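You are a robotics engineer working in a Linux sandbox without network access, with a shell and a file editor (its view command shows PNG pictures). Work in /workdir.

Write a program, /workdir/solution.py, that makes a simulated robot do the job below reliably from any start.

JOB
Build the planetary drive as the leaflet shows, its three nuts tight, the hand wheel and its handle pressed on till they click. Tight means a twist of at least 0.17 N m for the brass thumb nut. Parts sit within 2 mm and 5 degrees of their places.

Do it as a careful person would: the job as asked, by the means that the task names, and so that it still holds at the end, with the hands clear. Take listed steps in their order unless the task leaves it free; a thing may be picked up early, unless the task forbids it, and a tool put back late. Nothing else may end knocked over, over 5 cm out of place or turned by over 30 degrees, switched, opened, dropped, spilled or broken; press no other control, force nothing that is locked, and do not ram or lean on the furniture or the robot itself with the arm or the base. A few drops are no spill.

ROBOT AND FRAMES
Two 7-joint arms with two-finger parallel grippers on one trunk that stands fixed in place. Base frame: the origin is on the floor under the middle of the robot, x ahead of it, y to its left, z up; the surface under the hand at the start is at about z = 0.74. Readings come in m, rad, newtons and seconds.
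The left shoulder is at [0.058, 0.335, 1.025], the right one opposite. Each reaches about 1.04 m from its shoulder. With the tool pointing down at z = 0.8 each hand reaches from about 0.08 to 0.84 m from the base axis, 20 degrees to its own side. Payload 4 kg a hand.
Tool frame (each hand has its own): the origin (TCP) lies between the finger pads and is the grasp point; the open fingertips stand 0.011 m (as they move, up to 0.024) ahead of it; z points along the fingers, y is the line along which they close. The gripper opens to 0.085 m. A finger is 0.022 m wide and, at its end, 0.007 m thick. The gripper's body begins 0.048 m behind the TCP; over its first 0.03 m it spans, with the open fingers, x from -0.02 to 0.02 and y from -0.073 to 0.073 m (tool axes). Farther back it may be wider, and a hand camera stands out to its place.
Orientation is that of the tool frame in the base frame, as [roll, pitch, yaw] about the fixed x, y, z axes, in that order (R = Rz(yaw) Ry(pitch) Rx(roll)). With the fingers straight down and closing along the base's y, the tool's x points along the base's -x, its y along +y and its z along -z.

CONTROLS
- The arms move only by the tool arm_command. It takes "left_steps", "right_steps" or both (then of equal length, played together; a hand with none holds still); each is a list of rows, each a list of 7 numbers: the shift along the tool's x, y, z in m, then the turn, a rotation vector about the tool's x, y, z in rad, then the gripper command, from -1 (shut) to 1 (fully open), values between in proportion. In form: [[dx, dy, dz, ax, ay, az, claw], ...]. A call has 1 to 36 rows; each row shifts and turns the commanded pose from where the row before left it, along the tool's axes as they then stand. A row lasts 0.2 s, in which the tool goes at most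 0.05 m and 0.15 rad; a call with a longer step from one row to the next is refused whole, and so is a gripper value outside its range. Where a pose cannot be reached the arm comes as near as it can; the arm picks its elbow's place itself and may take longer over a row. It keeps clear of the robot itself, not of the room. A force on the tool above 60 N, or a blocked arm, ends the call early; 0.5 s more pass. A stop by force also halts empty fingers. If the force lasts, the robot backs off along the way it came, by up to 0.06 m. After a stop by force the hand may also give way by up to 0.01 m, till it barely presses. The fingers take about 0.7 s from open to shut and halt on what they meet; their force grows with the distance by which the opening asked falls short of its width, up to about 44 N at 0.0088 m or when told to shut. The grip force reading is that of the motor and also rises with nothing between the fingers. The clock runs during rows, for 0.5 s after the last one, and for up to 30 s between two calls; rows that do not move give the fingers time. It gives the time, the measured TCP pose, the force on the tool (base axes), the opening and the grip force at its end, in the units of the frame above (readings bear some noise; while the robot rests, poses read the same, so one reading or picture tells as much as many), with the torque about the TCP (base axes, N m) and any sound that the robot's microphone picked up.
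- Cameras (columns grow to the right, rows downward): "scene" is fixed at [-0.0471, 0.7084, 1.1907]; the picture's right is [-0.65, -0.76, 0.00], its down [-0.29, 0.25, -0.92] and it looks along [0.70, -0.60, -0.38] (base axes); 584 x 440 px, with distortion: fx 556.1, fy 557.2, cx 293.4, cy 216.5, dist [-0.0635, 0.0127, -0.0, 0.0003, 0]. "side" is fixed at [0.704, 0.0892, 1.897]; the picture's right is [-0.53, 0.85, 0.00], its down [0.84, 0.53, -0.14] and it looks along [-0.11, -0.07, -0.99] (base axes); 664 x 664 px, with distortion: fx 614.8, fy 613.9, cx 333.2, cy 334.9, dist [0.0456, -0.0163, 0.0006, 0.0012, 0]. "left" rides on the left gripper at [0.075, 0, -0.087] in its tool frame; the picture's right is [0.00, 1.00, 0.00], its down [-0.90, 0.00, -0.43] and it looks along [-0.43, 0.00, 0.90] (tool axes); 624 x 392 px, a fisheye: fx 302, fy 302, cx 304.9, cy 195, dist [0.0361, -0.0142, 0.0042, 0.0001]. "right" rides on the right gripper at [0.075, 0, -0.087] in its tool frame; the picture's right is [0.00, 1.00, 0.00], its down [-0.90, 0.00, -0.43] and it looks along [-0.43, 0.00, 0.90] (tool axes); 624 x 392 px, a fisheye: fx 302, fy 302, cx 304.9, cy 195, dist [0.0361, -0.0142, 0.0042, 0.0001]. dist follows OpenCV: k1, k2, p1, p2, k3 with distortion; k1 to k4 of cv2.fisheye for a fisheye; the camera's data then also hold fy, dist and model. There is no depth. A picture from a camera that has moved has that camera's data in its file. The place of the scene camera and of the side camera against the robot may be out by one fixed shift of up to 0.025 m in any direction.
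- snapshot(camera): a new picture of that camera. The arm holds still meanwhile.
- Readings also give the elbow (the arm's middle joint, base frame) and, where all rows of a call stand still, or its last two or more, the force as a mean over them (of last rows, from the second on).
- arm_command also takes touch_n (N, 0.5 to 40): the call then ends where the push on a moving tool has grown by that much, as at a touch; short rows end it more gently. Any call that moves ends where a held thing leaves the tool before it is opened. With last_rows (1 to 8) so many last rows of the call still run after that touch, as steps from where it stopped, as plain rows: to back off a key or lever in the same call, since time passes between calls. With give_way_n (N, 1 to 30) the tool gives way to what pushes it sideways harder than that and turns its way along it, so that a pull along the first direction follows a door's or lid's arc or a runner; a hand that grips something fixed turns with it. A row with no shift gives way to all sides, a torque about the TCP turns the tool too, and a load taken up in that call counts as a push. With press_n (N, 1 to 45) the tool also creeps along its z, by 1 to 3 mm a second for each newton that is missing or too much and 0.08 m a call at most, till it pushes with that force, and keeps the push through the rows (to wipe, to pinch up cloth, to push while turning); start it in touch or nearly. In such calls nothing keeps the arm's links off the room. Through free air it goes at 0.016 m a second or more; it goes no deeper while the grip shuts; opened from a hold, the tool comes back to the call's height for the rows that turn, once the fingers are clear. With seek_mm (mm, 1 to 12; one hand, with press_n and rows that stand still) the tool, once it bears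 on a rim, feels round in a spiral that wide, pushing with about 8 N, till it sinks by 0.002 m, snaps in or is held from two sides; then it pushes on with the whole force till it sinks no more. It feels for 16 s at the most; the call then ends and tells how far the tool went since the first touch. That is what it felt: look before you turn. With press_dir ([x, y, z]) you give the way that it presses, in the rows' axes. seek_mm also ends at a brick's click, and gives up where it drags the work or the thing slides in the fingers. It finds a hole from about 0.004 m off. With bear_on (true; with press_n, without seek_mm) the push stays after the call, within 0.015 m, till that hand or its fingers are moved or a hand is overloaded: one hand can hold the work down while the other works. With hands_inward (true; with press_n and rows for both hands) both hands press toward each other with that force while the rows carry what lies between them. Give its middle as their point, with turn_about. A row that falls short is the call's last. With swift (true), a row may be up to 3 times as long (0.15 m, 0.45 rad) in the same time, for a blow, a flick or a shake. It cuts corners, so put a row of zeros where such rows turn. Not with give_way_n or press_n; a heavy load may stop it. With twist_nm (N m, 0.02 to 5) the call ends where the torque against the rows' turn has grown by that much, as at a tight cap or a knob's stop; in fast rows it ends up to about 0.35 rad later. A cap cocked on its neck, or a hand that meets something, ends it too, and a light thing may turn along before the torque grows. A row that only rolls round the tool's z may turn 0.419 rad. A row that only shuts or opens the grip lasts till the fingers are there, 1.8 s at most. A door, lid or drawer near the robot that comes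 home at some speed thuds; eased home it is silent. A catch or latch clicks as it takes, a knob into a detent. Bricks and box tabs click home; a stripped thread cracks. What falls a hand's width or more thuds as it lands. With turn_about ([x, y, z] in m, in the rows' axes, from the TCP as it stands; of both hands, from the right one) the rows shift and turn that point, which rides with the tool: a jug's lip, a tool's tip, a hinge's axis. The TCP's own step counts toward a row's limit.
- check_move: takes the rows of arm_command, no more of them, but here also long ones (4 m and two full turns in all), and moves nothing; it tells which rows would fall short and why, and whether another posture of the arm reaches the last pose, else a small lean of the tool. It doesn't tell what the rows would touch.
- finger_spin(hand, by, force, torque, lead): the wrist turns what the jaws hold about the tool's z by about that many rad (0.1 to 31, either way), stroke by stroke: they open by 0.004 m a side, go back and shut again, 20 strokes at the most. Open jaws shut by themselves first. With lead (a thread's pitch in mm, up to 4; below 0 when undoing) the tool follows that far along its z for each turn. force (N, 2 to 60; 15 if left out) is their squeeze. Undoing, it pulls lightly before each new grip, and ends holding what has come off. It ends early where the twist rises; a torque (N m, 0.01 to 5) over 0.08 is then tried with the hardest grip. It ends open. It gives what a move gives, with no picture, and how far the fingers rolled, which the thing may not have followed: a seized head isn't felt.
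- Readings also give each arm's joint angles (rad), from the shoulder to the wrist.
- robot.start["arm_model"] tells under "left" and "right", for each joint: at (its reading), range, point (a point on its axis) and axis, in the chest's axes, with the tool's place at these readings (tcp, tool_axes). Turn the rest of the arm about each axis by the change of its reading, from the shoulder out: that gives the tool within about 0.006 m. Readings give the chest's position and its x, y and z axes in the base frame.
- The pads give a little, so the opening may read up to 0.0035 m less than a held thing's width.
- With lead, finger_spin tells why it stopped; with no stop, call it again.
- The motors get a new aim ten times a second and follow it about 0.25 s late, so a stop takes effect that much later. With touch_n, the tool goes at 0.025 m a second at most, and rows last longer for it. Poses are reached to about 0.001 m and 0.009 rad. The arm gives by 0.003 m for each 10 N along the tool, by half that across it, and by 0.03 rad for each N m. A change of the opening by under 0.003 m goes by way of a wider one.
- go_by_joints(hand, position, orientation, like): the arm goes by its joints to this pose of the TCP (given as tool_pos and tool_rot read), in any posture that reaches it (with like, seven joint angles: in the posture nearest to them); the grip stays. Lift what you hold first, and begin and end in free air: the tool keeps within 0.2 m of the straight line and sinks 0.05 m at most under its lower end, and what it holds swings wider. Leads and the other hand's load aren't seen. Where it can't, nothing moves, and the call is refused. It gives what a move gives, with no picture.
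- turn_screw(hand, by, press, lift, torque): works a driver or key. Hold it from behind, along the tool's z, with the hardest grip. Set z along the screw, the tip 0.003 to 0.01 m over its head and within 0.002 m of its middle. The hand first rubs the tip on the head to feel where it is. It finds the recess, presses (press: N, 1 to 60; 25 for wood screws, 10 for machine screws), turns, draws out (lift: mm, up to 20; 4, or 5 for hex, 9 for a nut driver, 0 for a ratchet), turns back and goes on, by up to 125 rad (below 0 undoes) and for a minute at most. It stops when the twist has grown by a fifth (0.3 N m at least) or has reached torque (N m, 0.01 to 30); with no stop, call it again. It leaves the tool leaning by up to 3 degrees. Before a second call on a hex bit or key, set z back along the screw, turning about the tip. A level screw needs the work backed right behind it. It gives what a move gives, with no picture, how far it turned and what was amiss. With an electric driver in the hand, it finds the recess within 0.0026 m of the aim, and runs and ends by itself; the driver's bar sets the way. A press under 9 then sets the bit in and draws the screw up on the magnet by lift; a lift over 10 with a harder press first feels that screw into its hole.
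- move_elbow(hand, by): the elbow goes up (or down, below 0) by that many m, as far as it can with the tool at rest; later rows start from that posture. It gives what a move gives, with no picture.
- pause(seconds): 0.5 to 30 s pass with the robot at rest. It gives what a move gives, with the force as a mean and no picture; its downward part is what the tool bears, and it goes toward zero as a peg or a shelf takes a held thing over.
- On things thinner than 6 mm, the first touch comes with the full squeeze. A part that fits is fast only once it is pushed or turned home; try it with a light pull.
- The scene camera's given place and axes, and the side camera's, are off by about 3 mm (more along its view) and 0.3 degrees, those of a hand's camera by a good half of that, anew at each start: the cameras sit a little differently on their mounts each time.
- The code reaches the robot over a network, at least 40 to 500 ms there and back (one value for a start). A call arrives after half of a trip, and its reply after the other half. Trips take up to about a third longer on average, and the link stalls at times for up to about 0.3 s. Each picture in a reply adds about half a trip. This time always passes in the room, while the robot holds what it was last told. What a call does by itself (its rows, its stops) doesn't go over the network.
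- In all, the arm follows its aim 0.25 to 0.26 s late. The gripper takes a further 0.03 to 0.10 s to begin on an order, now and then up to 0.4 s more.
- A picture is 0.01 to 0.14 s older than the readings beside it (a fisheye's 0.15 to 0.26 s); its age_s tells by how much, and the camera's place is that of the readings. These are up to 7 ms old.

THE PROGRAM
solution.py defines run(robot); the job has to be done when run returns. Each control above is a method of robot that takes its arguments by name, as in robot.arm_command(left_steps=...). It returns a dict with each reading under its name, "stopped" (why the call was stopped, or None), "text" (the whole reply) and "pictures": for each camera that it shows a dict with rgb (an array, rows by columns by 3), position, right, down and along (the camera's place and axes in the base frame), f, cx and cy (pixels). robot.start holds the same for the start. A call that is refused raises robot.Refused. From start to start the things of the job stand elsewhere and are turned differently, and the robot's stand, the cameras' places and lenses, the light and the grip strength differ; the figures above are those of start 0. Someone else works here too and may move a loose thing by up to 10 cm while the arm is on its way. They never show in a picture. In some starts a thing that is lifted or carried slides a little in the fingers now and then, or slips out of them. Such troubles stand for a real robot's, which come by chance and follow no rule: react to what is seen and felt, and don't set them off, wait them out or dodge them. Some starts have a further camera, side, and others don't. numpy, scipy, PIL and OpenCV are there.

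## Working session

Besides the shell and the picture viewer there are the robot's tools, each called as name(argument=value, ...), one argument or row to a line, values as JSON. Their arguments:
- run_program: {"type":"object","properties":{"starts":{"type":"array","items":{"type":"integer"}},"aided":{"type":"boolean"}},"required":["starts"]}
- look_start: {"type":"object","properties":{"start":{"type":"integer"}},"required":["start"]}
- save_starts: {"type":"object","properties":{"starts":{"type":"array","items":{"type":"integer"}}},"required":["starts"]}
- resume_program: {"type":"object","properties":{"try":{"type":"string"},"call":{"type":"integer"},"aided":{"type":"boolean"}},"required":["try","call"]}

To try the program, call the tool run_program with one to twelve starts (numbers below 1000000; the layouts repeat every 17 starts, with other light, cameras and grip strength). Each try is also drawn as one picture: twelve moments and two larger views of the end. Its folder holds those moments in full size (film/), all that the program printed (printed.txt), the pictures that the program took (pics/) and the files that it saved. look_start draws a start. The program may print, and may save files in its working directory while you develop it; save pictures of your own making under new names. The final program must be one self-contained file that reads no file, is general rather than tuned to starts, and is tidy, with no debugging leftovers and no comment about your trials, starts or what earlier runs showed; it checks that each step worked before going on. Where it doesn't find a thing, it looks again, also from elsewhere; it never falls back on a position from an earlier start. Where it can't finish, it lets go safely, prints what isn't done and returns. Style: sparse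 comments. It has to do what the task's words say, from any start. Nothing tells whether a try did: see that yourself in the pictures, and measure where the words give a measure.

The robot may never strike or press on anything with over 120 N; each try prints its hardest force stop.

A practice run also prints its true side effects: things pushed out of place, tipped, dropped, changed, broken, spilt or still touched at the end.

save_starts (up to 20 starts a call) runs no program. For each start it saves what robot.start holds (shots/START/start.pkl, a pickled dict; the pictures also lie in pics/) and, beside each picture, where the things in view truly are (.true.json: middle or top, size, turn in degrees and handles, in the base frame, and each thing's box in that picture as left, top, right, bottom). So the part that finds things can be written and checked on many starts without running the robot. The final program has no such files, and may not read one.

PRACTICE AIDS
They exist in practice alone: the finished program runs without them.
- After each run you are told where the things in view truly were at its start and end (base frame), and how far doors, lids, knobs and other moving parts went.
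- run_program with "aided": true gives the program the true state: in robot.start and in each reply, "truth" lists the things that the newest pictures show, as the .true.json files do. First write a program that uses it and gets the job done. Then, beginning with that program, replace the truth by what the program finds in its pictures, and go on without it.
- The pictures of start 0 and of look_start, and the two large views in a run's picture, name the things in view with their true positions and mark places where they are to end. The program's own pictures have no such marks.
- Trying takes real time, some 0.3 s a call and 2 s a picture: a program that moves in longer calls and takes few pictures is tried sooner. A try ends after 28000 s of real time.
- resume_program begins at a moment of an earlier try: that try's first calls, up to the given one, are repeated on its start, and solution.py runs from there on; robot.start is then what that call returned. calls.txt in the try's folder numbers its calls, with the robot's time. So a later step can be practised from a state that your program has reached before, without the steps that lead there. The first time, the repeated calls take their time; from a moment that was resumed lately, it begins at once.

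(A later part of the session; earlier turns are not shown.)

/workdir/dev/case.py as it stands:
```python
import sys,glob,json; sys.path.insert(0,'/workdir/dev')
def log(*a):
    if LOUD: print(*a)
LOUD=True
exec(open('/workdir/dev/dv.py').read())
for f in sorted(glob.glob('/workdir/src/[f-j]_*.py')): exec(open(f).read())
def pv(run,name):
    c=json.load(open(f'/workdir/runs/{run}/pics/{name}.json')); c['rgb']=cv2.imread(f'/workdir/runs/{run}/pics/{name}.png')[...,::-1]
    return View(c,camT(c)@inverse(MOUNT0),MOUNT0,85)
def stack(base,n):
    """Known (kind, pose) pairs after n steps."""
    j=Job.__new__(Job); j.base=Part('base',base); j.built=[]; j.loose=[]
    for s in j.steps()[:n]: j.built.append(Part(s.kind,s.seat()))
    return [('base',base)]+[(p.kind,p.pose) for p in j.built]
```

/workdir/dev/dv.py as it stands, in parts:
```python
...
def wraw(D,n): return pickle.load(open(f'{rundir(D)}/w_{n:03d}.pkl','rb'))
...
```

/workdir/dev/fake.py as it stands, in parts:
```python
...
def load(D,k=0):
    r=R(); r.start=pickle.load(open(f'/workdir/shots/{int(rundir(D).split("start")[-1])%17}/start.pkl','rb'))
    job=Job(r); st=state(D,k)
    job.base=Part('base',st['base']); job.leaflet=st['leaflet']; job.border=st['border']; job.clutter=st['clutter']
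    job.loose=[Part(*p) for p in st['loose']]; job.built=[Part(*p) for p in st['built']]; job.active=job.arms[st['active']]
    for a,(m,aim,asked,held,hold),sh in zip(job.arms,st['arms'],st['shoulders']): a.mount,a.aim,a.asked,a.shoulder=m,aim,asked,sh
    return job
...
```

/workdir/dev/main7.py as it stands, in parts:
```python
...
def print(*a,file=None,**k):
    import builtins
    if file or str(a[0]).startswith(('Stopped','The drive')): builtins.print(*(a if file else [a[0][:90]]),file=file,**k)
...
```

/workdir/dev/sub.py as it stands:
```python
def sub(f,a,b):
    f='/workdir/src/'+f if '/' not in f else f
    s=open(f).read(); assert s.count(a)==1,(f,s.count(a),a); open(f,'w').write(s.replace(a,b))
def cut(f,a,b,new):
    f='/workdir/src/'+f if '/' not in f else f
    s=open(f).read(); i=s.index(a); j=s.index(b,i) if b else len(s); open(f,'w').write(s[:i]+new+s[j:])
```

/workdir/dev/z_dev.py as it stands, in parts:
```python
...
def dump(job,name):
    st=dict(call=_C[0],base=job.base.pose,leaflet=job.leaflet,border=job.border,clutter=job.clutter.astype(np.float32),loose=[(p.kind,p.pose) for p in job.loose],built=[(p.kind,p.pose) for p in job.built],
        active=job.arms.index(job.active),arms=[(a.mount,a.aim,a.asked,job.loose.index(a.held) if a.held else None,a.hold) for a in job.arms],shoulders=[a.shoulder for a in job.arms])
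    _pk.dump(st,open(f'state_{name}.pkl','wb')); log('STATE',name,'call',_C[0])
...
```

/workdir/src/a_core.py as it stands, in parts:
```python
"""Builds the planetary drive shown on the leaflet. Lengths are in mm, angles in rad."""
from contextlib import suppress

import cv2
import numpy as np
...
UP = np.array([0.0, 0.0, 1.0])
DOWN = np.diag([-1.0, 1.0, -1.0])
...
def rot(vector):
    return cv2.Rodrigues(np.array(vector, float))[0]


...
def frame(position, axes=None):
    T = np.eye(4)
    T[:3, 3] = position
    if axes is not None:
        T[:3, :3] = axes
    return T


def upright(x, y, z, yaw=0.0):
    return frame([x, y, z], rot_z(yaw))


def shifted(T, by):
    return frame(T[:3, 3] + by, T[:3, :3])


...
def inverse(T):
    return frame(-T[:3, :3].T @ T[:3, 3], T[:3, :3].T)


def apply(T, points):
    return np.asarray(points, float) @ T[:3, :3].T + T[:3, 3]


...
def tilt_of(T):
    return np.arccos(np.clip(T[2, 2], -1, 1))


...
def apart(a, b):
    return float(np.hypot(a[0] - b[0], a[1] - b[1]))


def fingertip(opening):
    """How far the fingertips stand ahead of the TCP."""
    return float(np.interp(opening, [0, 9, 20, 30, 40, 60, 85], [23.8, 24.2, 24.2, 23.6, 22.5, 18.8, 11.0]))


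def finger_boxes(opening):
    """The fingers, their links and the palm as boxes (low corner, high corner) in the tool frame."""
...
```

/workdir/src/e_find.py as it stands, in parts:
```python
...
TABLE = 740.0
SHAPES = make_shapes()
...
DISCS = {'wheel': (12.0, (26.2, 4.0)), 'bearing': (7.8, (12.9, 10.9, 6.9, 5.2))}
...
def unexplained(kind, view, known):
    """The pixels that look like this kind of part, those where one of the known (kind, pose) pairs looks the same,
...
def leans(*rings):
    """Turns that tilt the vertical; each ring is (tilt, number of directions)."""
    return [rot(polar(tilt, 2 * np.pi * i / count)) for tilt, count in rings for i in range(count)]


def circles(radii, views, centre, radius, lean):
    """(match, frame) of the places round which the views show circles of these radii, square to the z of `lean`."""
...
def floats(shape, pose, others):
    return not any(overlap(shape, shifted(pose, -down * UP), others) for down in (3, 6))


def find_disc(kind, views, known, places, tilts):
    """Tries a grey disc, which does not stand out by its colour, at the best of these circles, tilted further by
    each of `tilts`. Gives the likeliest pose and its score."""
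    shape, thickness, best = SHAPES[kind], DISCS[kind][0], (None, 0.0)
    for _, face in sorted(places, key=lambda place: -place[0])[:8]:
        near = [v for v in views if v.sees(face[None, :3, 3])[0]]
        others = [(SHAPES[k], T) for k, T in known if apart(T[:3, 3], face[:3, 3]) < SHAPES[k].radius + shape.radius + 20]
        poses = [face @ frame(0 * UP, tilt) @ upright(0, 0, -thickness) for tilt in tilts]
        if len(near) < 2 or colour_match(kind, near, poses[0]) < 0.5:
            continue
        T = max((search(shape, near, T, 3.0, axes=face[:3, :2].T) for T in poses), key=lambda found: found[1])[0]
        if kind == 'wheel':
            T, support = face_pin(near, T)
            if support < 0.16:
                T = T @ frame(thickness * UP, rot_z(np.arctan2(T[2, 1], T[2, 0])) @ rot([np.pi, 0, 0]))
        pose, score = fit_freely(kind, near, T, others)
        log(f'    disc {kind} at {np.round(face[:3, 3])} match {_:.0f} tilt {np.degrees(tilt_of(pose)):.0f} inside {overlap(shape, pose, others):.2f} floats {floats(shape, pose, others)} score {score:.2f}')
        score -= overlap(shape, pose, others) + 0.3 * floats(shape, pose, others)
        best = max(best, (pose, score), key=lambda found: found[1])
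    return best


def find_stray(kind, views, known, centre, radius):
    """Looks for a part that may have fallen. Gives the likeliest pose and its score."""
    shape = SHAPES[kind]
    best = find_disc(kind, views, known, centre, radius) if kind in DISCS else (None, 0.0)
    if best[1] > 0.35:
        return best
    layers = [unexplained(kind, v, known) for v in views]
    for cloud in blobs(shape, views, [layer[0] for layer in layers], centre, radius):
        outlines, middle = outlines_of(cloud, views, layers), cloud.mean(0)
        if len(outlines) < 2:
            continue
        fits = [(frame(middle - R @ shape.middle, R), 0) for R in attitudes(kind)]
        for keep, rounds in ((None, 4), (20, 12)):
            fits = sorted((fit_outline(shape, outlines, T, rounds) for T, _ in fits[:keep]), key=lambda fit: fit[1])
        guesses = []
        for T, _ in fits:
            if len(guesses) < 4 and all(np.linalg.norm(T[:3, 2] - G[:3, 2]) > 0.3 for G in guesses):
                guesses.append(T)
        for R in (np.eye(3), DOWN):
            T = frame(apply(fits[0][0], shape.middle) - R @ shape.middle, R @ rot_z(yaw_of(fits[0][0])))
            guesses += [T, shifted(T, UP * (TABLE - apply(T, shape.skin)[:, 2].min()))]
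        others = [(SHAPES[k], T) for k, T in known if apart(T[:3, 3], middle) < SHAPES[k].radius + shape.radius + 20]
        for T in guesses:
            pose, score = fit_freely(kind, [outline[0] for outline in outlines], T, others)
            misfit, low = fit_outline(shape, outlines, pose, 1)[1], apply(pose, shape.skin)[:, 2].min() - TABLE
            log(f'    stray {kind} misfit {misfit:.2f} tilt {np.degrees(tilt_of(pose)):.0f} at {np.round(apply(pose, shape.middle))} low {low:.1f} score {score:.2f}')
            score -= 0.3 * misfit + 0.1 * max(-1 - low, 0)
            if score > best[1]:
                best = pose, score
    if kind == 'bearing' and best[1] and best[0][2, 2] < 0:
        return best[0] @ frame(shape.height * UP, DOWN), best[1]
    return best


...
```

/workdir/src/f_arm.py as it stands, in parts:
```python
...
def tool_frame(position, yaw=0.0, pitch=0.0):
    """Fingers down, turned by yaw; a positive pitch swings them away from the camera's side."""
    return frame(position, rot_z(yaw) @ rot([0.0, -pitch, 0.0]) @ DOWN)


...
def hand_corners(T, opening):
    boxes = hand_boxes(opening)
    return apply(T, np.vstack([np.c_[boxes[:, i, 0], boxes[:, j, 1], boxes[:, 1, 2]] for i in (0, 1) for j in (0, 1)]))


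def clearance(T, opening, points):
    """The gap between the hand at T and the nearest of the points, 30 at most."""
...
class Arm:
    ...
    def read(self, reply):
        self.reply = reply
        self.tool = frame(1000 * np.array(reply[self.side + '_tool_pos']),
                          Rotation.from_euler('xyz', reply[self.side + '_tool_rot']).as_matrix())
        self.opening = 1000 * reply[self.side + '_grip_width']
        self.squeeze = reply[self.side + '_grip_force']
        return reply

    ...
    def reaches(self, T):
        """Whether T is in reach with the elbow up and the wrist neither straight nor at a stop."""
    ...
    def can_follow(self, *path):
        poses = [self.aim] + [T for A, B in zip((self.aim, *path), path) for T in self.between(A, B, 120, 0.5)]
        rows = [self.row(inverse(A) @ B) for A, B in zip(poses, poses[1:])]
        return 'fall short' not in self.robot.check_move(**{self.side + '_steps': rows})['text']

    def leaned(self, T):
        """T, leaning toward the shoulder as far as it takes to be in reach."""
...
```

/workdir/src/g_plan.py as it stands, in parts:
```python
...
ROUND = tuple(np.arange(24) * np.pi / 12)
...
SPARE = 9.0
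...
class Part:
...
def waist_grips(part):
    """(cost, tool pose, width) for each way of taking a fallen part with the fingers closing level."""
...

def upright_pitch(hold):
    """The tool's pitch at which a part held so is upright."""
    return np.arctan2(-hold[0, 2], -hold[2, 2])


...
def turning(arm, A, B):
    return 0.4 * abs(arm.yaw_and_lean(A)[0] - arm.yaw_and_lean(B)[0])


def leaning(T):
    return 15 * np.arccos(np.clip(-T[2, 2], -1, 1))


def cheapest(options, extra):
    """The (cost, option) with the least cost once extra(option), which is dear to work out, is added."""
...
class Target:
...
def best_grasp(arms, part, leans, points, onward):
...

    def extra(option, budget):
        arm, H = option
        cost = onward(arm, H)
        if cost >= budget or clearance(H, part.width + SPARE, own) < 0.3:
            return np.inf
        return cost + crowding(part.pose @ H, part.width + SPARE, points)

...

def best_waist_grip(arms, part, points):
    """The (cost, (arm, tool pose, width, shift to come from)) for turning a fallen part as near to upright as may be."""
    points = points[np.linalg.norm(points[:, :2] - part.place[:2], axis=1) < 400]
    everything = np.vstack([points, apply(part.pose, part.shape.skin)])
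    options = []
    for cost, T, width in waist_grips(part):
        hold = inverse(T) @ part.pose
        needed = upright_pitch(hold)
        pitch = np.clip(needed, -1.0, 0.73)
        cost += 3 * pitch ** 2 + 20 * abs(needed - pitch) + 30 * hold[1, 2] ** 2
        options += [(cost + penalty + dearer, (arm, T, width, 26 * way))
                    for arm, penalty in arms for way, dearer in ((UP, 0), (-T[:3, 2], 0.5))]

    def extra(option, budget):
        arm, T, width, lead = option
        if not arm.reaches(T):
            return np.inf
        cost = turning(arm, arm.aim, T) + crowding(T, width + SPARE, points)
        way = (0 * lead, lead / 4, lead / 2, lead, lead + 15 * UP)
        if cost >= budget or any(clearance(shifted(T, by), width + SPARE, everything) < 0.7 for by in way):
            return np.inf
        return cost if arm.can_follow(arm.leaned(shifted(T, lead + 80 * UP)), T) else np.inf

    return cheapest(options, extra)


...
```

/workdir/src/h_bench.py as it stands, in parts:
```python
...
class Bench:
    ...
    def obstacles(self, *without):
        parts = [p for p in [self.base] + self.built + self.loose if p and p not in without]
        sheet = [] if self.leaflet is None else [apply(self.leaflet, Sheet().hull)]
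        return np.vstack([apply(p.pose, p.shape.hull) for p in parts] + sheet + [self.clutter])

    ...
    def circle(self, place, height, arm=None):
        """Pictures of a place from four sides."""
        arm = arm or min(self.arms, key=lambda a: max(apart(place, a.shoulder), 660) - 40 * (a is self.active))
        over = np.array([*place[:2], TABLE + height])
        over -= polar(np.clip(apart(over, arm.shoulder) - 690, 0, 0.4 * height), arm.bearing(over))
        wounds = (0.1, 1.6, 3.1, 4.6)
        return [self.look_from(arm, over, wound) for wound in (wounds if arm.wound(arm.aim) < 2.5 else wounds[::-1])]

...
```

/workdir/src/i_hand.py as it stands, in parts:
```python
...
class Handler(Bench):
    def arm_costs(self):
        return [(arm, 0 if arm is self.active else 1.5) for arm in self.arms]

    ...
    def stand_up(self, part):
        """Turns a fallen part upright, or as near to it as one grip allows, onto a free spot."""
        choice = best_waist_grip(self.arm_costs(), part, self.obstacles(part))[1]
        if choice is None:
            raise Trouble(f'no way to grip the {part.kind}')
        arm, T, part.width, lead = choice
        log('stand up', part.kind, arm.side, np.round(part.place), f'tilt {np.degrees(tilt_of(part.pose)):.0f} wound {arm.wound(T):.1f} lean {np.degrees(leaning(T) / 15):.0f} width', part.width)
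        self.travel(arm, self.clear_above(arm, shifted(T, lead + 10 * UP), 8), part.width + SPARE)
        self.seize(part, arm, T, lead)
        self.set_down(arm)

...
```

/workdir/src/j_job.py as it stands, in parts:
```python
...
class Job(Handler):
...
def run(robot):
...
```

View /tmp/a.png

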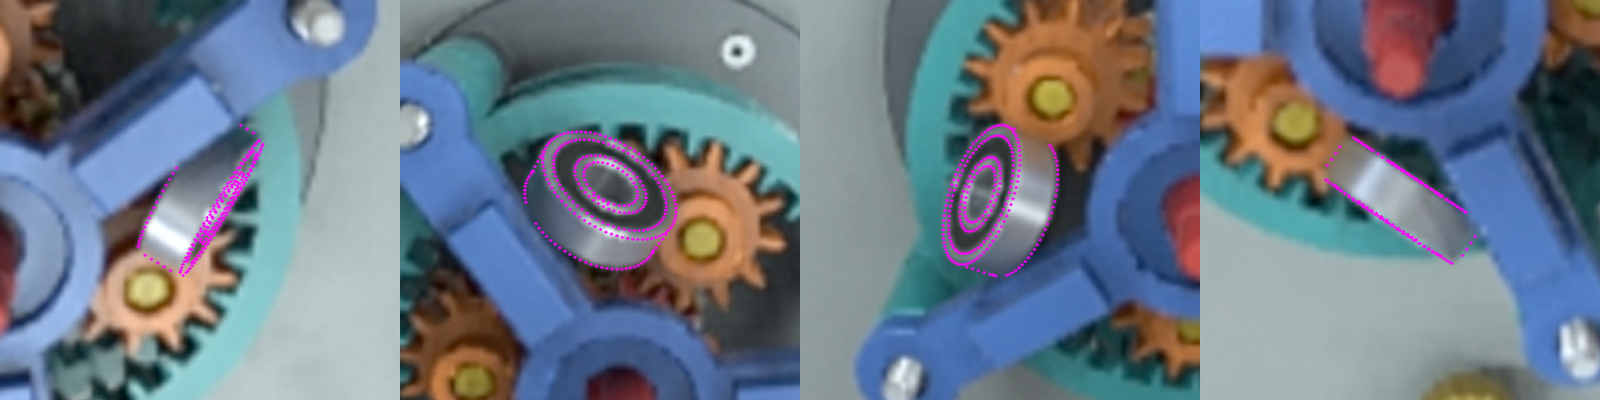

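```bash
cd /workdir; python - <<'E'
import sys; sys.path.insert(0,'dev')
from sub import *
sub('e_find.py','''    best = find_disc(kind, views, known, centre, radius) if kind in DISCS else (None, 0.0)
    if best[1] > 0.35:
        return best
    layers = [unexplained(kind, v, known) for v in views]
''','''    best = None, 0.0
    layers = [unexplained(kind, v, known) for v in views]
''')
sub('e_find.py','''def find_stray(kind, views, known, centre, radius):
    """Looks for a part that may have fallen. Gives the likeliest pose and its score."""
    shape = SHAPES[kind]
    best = None, 0.0
''','''def find_by_colour(kind, views, known, centre, radius):
    shape, best = SHAPES[kind], (None, 0.0)
''')
sub('e_find.py','''            score -= 0.3 * misfit + 0.1 * max(-1 - low, 0)
''','''            score -= 0.3 * misfit + 0.1 * max(-1 - low, 0) + 0.2 * floats(shape, pose, others)
''')
sub('e_find.py','''    if kind == 'bearing' and best[1] and best[0][2, 2] < 0:
        return best[0] @ frame(shape.height * UP, DOWN), best[1]
    return best
''','''    return best


def find_stray(kind, views, known, centre, radius):
    """Looks for a part that may have fallen; the first of the known ones is the base. Gives a pose and its score."""
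    def flat():
        places = circles(DISCS[kind][1], views, centre, radius, np.eye(3))
        return find_disc(kind, views, known, places, leans((0.0, 1), (0.2, 6), (0.42, 10), (0.65, 12)))

    def coloured():
        return find_by_colour(kind, views, known, centre, radius)

    def steep():
        spot = known[0][1][:3, 3] if apart(known[0][1][:3, 3], centre) < radius - 20 else centre
        places = [place for lean in leans((0.6, 8), (1.0, 12), (1.4, 14))
                  for place in circles(DISCS[kind][1], views, spot, min(radius, 70), lean)]
        return find_disc(kind, views, known, places, leans((0.0, 1), (0.2, 6)))

    pose, score = None, 0.0
    for look in (flat, coloured, steep) if kind in DISCS else (coloured,):
        if score < 0.4:
            pose, score = max((pose, score), look(), key=lambda found: found[1])
    if kind == 'bearing' and score and pose[2, 2] < 0:
        pose = pose @ frame(SHAPES[kind].height * UP, DOWN)
    return pose, score
''')
sub('g_plan.py','''def upright_pitch(hold):''','''def pinches(part):
    """(cost, tool pose, width) for pinching a fallen part anywhere that two sides of it face the pads."""
    skin = apply(part.pose, part.shape.skin)
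    for yaw, pitch in product(ROUND, np.radians(np.arange(-60, 49, 12))):
        T = tool_frame(part.middle, yaw, pitch)
        x, y, z = apply(inverse(T), skin).T
        for across, deep in product(np.linspace(x.min() - 4, x.max() + 4, 7), np.linspace(z.min() + 4, 6, 5)):
            between, beyond = ((np.abs(x - across) < 11 + more) & (z < deep + more) for more in (0, 3))
            width = np.ptp(y[between]) if between.sum() > 20 else 0.0
            if not 6 < width < 65:
                continue
            low = y[between].min()
            left, right = (np.c_[x, z][between & (np.abs(y - side) < 0.6)] for side in (low, low + width))
            skew, taper = cKDTree(left).query(right)[0].min() / width, (np.ptp(y[beyond]) - width) / 3
            pose = T @ frame([across, low + width / 2, deep - fingertip(width)])
            if skew + taper / 2 < 0.8 and hand_corners(pose, width)[:, 2].min() > TABLE + 1:
                yield 30 * skew + 15 * taper + 0.1 * abs(across) - 0.4 * deep + 3 * pitch ** 2, pose, width


def upright_pitch(hold):''')
sub('a_core.py','from contextlib import suppress\n','from contextlib import suppress\nfrom itertools import product\n')
cut('g_plan.py','def best_waist_grip(','    def extra(option, budget):\n        arm, T, width, lead','''def righting(part):
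    """The waist grips, each dearer the further from upright it leaves the part."""
    for cost, T, width in waist_grips(part):
        hold = inverse(T) @ part.pose
        needed = upright_pitch(hold)
        pitch = np.clip(needed, -1.0, 0.73)
        yield cost + 3 * pitch ** 2 + 20 * abs(needed - pitch) + 30 * hold[1, 2] ** 2, T, width


def best_rescue(arms, part, grips, points):
    """The best (arm, tool pose, width, shift to come from) of these grips on a fallen part, or None."""
    points = points[np.linalg.norm(points[:, :2] - part.place[:2], axis=1) < 400]
    close = np.vstack([points[np.linalg.norm(points - part.middle, axis=1) < part.shape.radius + 45],
                       apply(part.pose, part.shape.skin)])
    options = [(cost + penalty + dearer, (arm, T, width, 26 * way))
               for cost, T, width in grips if clearance(T, width + SPARE, close) > 0.7
               for arm, penalty in arms if arm.reaches(T) for way, dearer in ((UP, 0), (-T[:3, 2], 0.5))]
    everything = np.vstack([points, close])

''')
sub('g_plan.py','''        if not arm.reaches(T):
            return np.inf
        cost = turning(arm, arm.aim, T) + crowding''','''        cost = turning(arm, arm.aim, T) + crowding''')
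sub('g_plan.py','''        return cost if arm.can_follow(arm.leaned(shifted(T, lead + 80 * UP)), T) else np.inf

    return cheapest(options, extra)
''','''        return cost if arm.can_follow(arm.leaned(shifted(T, lead + 80 * UP)), T) else np.inf

    return cheapest(options, extra)[1]
''')
sub('i_hand.py','''        choice = best_waist_grip(self.arm_costs(), part, self.obstacles(part))[1]
''','''        arms, points = self.arm_costs(), self.obstacles(part)
        choice = best_rescue(arms, part, righting(part), points) or best_rescue(arms, part, pinches(part), points)
''')
E
cat dev/fake.py | head -30; grep -n "no way to grip" runs/036_*/log.txt runs/02[5-9]*/log.txt runs/03[0-5]*/log.txt | awk -F: '!s[$1]++' | cut -c1-150; grep -n "DROP\|traced\|TROUBLE" runs/036_start12[346]/log.txt | cut -c10-130 | awk '!s[$3 $4 $5 $6 $7 $8 substr($1,1,8)]++' | head -40
```

```text
# offline planner check from state_00.pkl of runs: fake.py RUN ...
exec(open('/workdir/dev/dv.py').read())
for f in sorted(glob.glob('/workdir/src/[f-y]_*.py')): exec(open(f).read())
import time
np.set_printoptions(suppress=True)
def log(*a): pass
class R: pass
def load(D,k=0):
    r=R(); r.start=pickle.load(open(f'/workdir/shots/{int(rundir(D).split("start")[-1])%17}/start.pkl','rb'))
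    job=Job(r); st=state(D,k)
    job.base=Part('base',st['base']); job.leaflet=st['leaflet']; job.border=st['border']; job.clutter=st['clutter']
    job.loose=[Part(*p) for p in st['loose']]; job.built=[Part(*p) for p in st['built']]; job.active=job.arms[st['active']]
    for a,(m,aim,asked,held,hold),sh in zip(job.arms,st['arms'],st['shoulders']): a.mount,a.aim,a.asked,a.shoulder=m,aim,asked,sh
    return job
if __name__=='__main__':
  for D in sys.argv[1:]:
    job=load(D); print(D,np.round(job.base.place),len(job.loose)); line=[]
    for step in job.steps():
        t=time.time(); kind=step.kind; out=''; tg=job.target(step)
        for k in range(3):
            parts=[p for p in job.loose if p.kind==kind]
            cost,ch,part=min([(*job.plan_direct(p,tg),p) for p in parts],key=lambda a:a[0])
            if cost>9:
                c2,ch2,p2=min([(*job.plan_relay(p),p) for p in parts],key=lambda a:a[0])
                if c2+6<cost:
                    arm,H=ch2; g=job.best_spot(arm,H,p2.pose@H,job.free_spots(p2))[1]
                    out+=f' relay{np.degrees(leaning(H)/15):.0f}'; p2.pose=g; job.active=arm; arm.aim=g@H; continue
            break
        if ch is None: line.append(kind+' FAIL'); job.loose.remove(part); part.pose=step.seat(); job.built.append(part); continue
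        arm,H=ch; job.active=arm
runs/036_start122/log.txt:67:[59 126s] TROUBLE no way to grip the bearing
runs/036_start124/log.txt:244:[226 376s] TROUBLE no way to grip the planet
runs/036_start126/log.txt:323:[276 518s] TROUBLE no way to grip the planet
start123/log.txt:52:[65 139s] DROP pulley carrier [ -0.   0. 110.]
start123/log.txt:53:[65 139s] TROUBLE provoked
start123/log.txt:79:[73 153s]   traced pulley carrier score 0.00 False
start123/log.txt:146:[112 258s] TROUBLE no pulley carrier in sight
start124/log.txt:40:[41 83s] DROP bearing [ -8. -16. 110.]
start124/log.txt:41:[41 83s] TROUBLE provoked
start124/log.txt:66:[58 114s]   traced bearing score 0.63 at [604.7  -3.8 753.2] tilt 23
start124/log.txt:99:[88 161s]   traced bearing score 0.54 at [413.6  41.  739.5] tilt 1
start124/log.txt:134:[128 221s] TROUBLE the left hand was stopped: stopped in row 9 (left hand): the held thing left the 
start124/log.txt:159:[145 252s]   traced ring score 0.56 at [699.9 103.7 740.4] tilt 0
start124/log.txt:197:[192 313s] TROUBLE the planet is not seated
start124/log.txt:214:[209 342s] DROP planet [-32.  27. 107.]
start124/log.txt:243:[226 376s]   traced planet score 0.43 at [593.3  20.2 762.4] tilt 54
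start124/log.txt:244:[226 376s] TROUBLE no way to grip the planet
start124/log.txt:272:[243 411s]   traced planet score 0.43 at [593.2  20.1 762.3] tilt 55
start124/log.txt:301:[260 446s]   traced planet score 0.44 at [593.3  20.  762.3] tilt 55
start124/log.txt:359:[294 515s]   traced planet score 0.41 at [593.3  20.  762.2] tilt 54
start126/log.txt:38:[34 79s] TROUBLE the bearing is not where it was
start126/log.txt:62:[51 113s]   traced bearing score 0.68 at [547.1 -99.  739.7] tilt 0
start126/log.txt:96:[93 182s] DROP ring [  6.  18. 109.]
start126/log.txt:97:[93 182s] TROUBLE provoked
start126/log.txt:125:[110 217s]   traced ring score 0.56 at [619.4 108.3 781.6] tilt 31
start126/log.txt:154:[139 275s]   traced ring score 0.61 at [355.3 160.8 740. ] tilt 0
start126/log.txt:196:[194 358s] TROUBLE the planet is not seated
start126/log.txt:234:[210 396s]   traced planet score 0.45 at [588.8  79.  770. ] tilt 32
start126/log.txt:270:[240 452s]   traced planet score 0.60 at [495.3 181.4 740.2] tilt 1
start126/log.txt:322:[276 518s]   traced planet score 0.49 at [578.7  86.3 747.8] tilt 1
start126/log.txt:323:[276 518s] TROUBLE no way to grip the planet
start126/log.txt:360:[293 574s]   traced planet score 0.52 at [578.5  86.2 748.1] tilt 1
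start126/log.txt:398:[310 632s]   traced planet score 0.53 at [578.6  86.4 748.1] tilt 0
start126/log.txt:436:[327 687s]   traced planet score 0.52 at [578.7  86.3 748.1] tilt 1
start126/log.txt:474:[344 744s]   traced planet score 0.55 at [578.6  86.3 748.4] tilt 0
```

```bash
cd /workdir; sed -n '243,246p' runs/036_start124/log.txt | cut -c1-100; sed -n '67,69p' runs/036_start122/log.txt| cut -c1-100;  sed -n '323,325p' runs/036_start126/log.txt| cut -c1-100
cat >> dev/case.py <<'E'
class R: pass
def bench(start,known,fallen):
    r=R(); r.start=pickle.load(open(f'/workdir/shots/{start%17}/start.pkl','rb'))
    job=Job(r); job.base=Part('base',[T for k,T in known if k=='base'][0]); job.built=[Part(k,T) for k,T in known if k!='base']; job.loose=[fallen]
    job.active=job.arms[0]
    for a in job.arms: a.can_follow=lambda *p:True
    return job
def after(run,text):
    L=open(f'/workdir/runs/{run}/log.txt').read().split('\n'); i=[n for n,l in enumerate(L) if text in l][0]
    n=int([l for l in L[i:] if '(look' in l][0].split('look')[1].split()[0]); return n,wraw(run,n)['parts']
E
cat > /tmp/t2.py <<'E'
exec(open('/workdir/dev/case.py').read())
import time; np.set_printoptions(suppress=True)
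cases=[]
cases.append(('156',156,stack(upright(615,-10,740),13),Part('bearing',pickle.load(open('/tmp/T156.pkl','rb')))))
LOUD=False
V=[pv('041_start150',f'{n}_right') for n in(440,443,445,447)]
known=stack(upright(665,-10,740),10)+[('nut',upright(847,-232,740))]
T,s=find_stray('planet',V,known,np.array([899,-275,757.]),60); print(s,np.round(T[:3,3]),np.degrees(tilt_of(T)))
cases.append(('150',150,known,Part('planet',T)))
for run,kind in(('036_start122','bearing'),('036_start124','planet'),('036_start126','planet')):
    n,parts=after(run,'no way to grip')
    f=[p for p in (Part(k,T) for k,T in parts) if p.kind==kind and not p.standing][-1]
    cases.append((run,int(run[-3:]),[(k,T) for k,T in parts if T is not f.pose],f))
pickle.dump([(a,b,c,d.kind,d.pose) for a,b,c,d in cases],open('/workdir/dev/cases.pkl','wb'))
for name,start,known,part in cases:
    job=bench(start,known,part)
    if name=='150': job.leaflet=frame([875,-30,743],rot([0,-np.pi/3,0]))
    t=time.time(); a=best_rescue(job.arm_costs(),part,righting(part),job.obstacles(part)); t1=time.time()
    G=list(pinches(part)); t2=time.time(); b=best_rescue(job.arm_costs(),part,G,job.obstacles(part))
    print(name,part.kind,np.round(part.middle-job.base.place),f'tilt {np.degrees(tilt_of(part.pose)):.0f}','waist',a is not None,len(G),f'{t1-t:.1f} {t2-t1:.1f} {time.time()-t2:.1f}s')
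    if b:
        c=[g[0] for g in G if g[1] is b[1]][0]
        print('   ',b[0].side,f'cost {c:.1f} lean {np.degrees(leaning(b[1])/15):.0f} width {b[2]:.1f} middle in tool',np.round(apply(inverse(b[1]),part.middle),1),'axis',np.round(b[1][:3,:3].T@part.pose[:3,2],2))
E
python /tmp/t2.py
```

```text
[226 376s]   traced planet score 0.43 at [593.3  20.2 762.4] tilt 54
[226 376s] TROUBLE no way to grip the planet
[229 383s]    (look 69 left) [ 0.2  1.  -1.   1.   0.8  1.5  2.6]
[231 386s]    (look 70 left) [ 0.2  1.  -0.7  1.   0.6  1.4  1.2]
[59 126s] TROUBLE no way to grip the bearing
[62 132s]    (look 27 left) [ 0.1  1.  -0.6  0.8  0.5  1.5  2.8]
[64 136s]    (look 28 left) [ 0.2  1.  -0.4  0.8  0.3  1.4  1.4]
[276 518s] TROUBLE no way to grip the planet
[279 544s]    (look 86 left) [-0.   1.  -1.2  1.2  0.9  1.5  2.5]
[281 548s]    (look 87 left) [ 0.   0.9 -0.9  1.2  0.7  1.3  1.1]
0.27397641293162456 [ 896. -284.  756.] 94.33305308863035
156 bearing [ 31. -17.  77.] tilt 66 waist False 3794 0.1 0.7 2.3s
    left cost 6.6 lean 0 width 25.2 middle in tool [-13.7   0.2  21.7] axis [ 0.89 -0.18 -0.41]
150 planet [ 234. -268.   15.] tilt 94 waist False 3867 0.2 0.9 1.4s
    right cost 1.6 lean 36 width 30.1 middle in tool [-12.9  -2.1  17.6] axis [ 0.62 -0.56  0.55]
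036_start122 bearing [ 53. 122.  10.] tilt 32 waist False 3370 0.1 0.8 1.1s
    left cost 6.6 lean 12 width 26.3 middle in tool [-6.2 -0.2 24.6] axis [ 0.51 -0.4  -0.76]
036_start124 planet [-18.  26.  26.] tilt 54 waist False 4515 0.3 0.8 3.2s
036_start126 planet [-36.  -4.  14.] tilt 1 waist False 4066 3.7 0.8 2.9s
```

```bash
cd /workdir; python - <<'E'
import sys; sys.path.insert(0,'dev')
from sub import *
cut('g_plan.py','def pinches(part):','def upright_pitch','''def pinches(part):
    """(cost, tool pose, width) for pinching a fallen part anywhere that two sides of it face the pads."""
    skin = apply(part.pose, part.shape.skin)
    for yaw, pitch in product(ROUND, np.radians(np.arange(-60, 49, 9))):
        T = tool_frame(part.middle, yaw, pitch)
        x, y, z = apply(inverse(T), skin).T
        for across, deep in product(np.linspace(x.min(), x.max(), 7), np.linspace(z.min() + 4.5, 6, 6)):
            within, between, beyond = ((np.abs(x - across) < 11 + more) & (z < deep + more) for more in (-2, 0, 2))
            if within.sum() < 20 or not 6 < np.ptp(y[between]) < 65:
                continue
            low, high = y[within].min(), y[within].max()
            left, right = (np.c_[x, z][within & (np.abs(y - side) < 0.6)] for side in (low, high))
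            skew = cKDTree(left).query(right)[0].min() / (high - low + 0.1)
            taper, contact = (np.ptp(y[beyond]) - high + low) / 4, min(len(left), len(right))
            width = np.ptp(y[between])
            pose = T @ frame([across, y[between].min() + width / 2, deep - fingertip(width)])
            if skew + taper / 2 < 0.9 and hand_corners(pose, width)[:, 2].min() > TABLE + 1:
                yield 30 * skew + 15 * taper + 15 / contact ** 0.5 + 0.3 * (abs(across) - deep), pose, width


''')
E
cat > /tmp/t2.py <<'E'
exec(open('/workdir/dev/case.py').read())
import time; np.set_printoptions(suppress=True)
def draw(job,part,T,w):
    ims=[]
    pts=job.obstacles(part); pts=pts[np.linalg.norm(pts-part.middle,axis=1)<70]
    for a,b in((1,2),(0,2),(1,0)):
        im=np.full((400,400,3),255,np.uint8); c=apply(inverse(T),part.middle)
        f=lambda p:(int(200+4*(p[a]-c[a])),int(200+4*(p[b]-c[b])))
        for p in apply(inverse(T),pts): cv2.circle(im,f(p),1,(200,200,200),-1)
        for p in apply(inverse(T)@part.pose,part.shape.skin): cv2.circle(im,f(p),1,(0,90,255),-1)
        for lo,hi in finger_boxes(w+SPARE)[[0,1,8,9]]: cv2.rectangle(im,f(lo),f(hi),(0,0,0),1)
        ims.append(im)
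    return np.hstack(ims)
rows=[]
for name,start,known,kind,pose in pickle.load(open('/workdir/dev/cases.pkl','rb'))[:3]:
    part=Part(kind,pose); job=bench(start,known,part)
    if name=='150': job.leaflet=frame([875,-30,743],rot([0,-np.pi/3,0]))
    t1=time.time(); G=list(pinches(part)); t2=time.time(); b=best_rescue(job.arm_costs(),part,G,job.obstacles(part))
    print(name,part.kind,np.round(part.middle-job.base.place),f'tilt {np.degrees(tilt_of(part.pose)):.0f}',np.round(pose[:3,2],2),len(G),f'{t2-t1:.1f} {time.time()-t2:.1f}s')
    if b:
        c=[g[0] for g in G if g[1] is b[1]][0]
        print('   ',b[0].side,f'cost {c:.1f} lean {np.degrees(leaning(b[1])/15):.0f} width {b[2]:.1f} middle in tool',np.round(apply(inverse(b[1]),part.middle),1),'axis',np.round(b[1][:3,:3].T@part.pose[:3,2],2))
        rows.append(draw(job,part,b[1],b[2]))
cv2.imwrite('/tmp/a.png',np.vstack(rows))
E
python /tmp/t2.py
```

```text
156 bearing [ 31. -17.  77.] tilt 66 [ 0.4  -0.82  0.41] 7300 1.5 5.0s
    right cost 17.4 lean 12 width 26.7 middle in tool [-7.8 -0.2 23.5] axis [ 0.79 -0.18 -0.59]
150 planet [ 234. -268.   15.] tilt 94 [ 0.44  0.9  -0.08] 6337 1.7 2.5s
    right cost 14.1 lean 39 width 19.7 middle in tool [ 0.1 -3.2 25.6] axis [-0.1   0.98  0.18]
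036_start122 bearing [ 53. 122.  10.] tilt 32 [ 0.17 -0.5   0.85] 5270 1.6 1.6s
    left cost 24.1 lean 24 width 26.0 middle in tool [-0.5  0.  23.3] axis [ 0.55 -0.47 -0.68]
```

View /tmp/a.png

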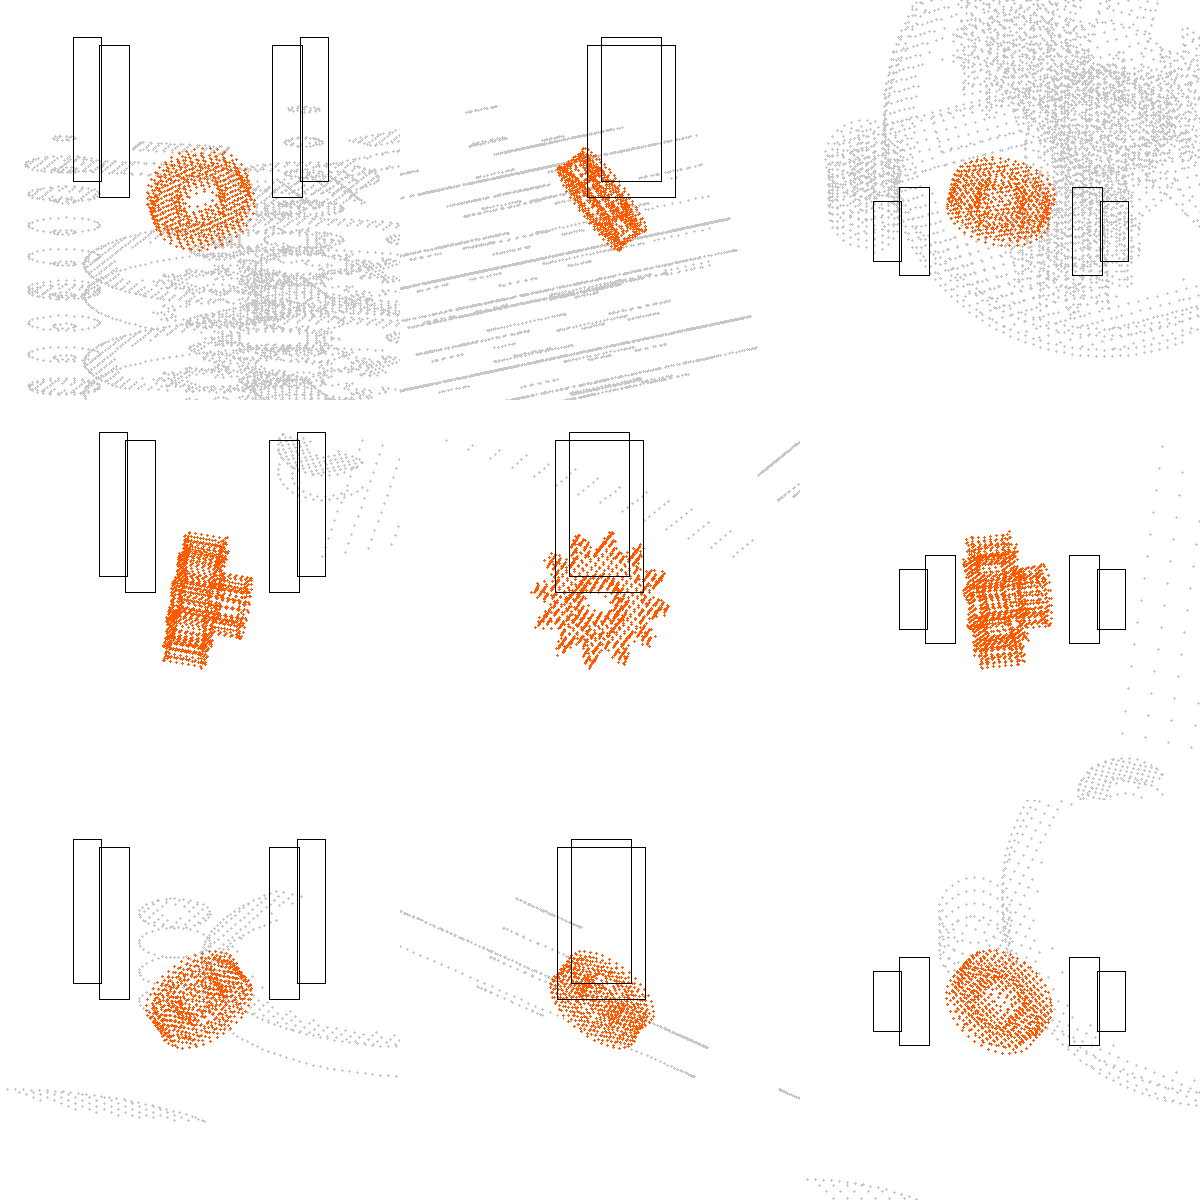

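```bash
cd /workdir; ls; wc -l src/*; diff -rq src bak/src_040; cmp solution.py bak/final_041.py && echo same
```

```text
bak
dev
pics
runs
shots
solution.py
src
start0
    95 src/a_core.py
   109 src/b_shapes.py
    52 src/c_parts.py
   167 src/d_vision.py
   394 src/e_find.py
   209 src/f_arm.py
   276 src/g_plan.py
   185 src/h_bench.py
   179 src/i_hand.py
   372 src/j_job.py
  2038 total
Files src/a_core.py and bak/src_040/a_core.py differ
Files src/e_find.py and bak/src_040/e_find.py differ
Files src/g_plan.py and bak/src_040/g_plan.py differ
Files src/i_hand.py and bak/src_040/i_hand.py differ
same
```

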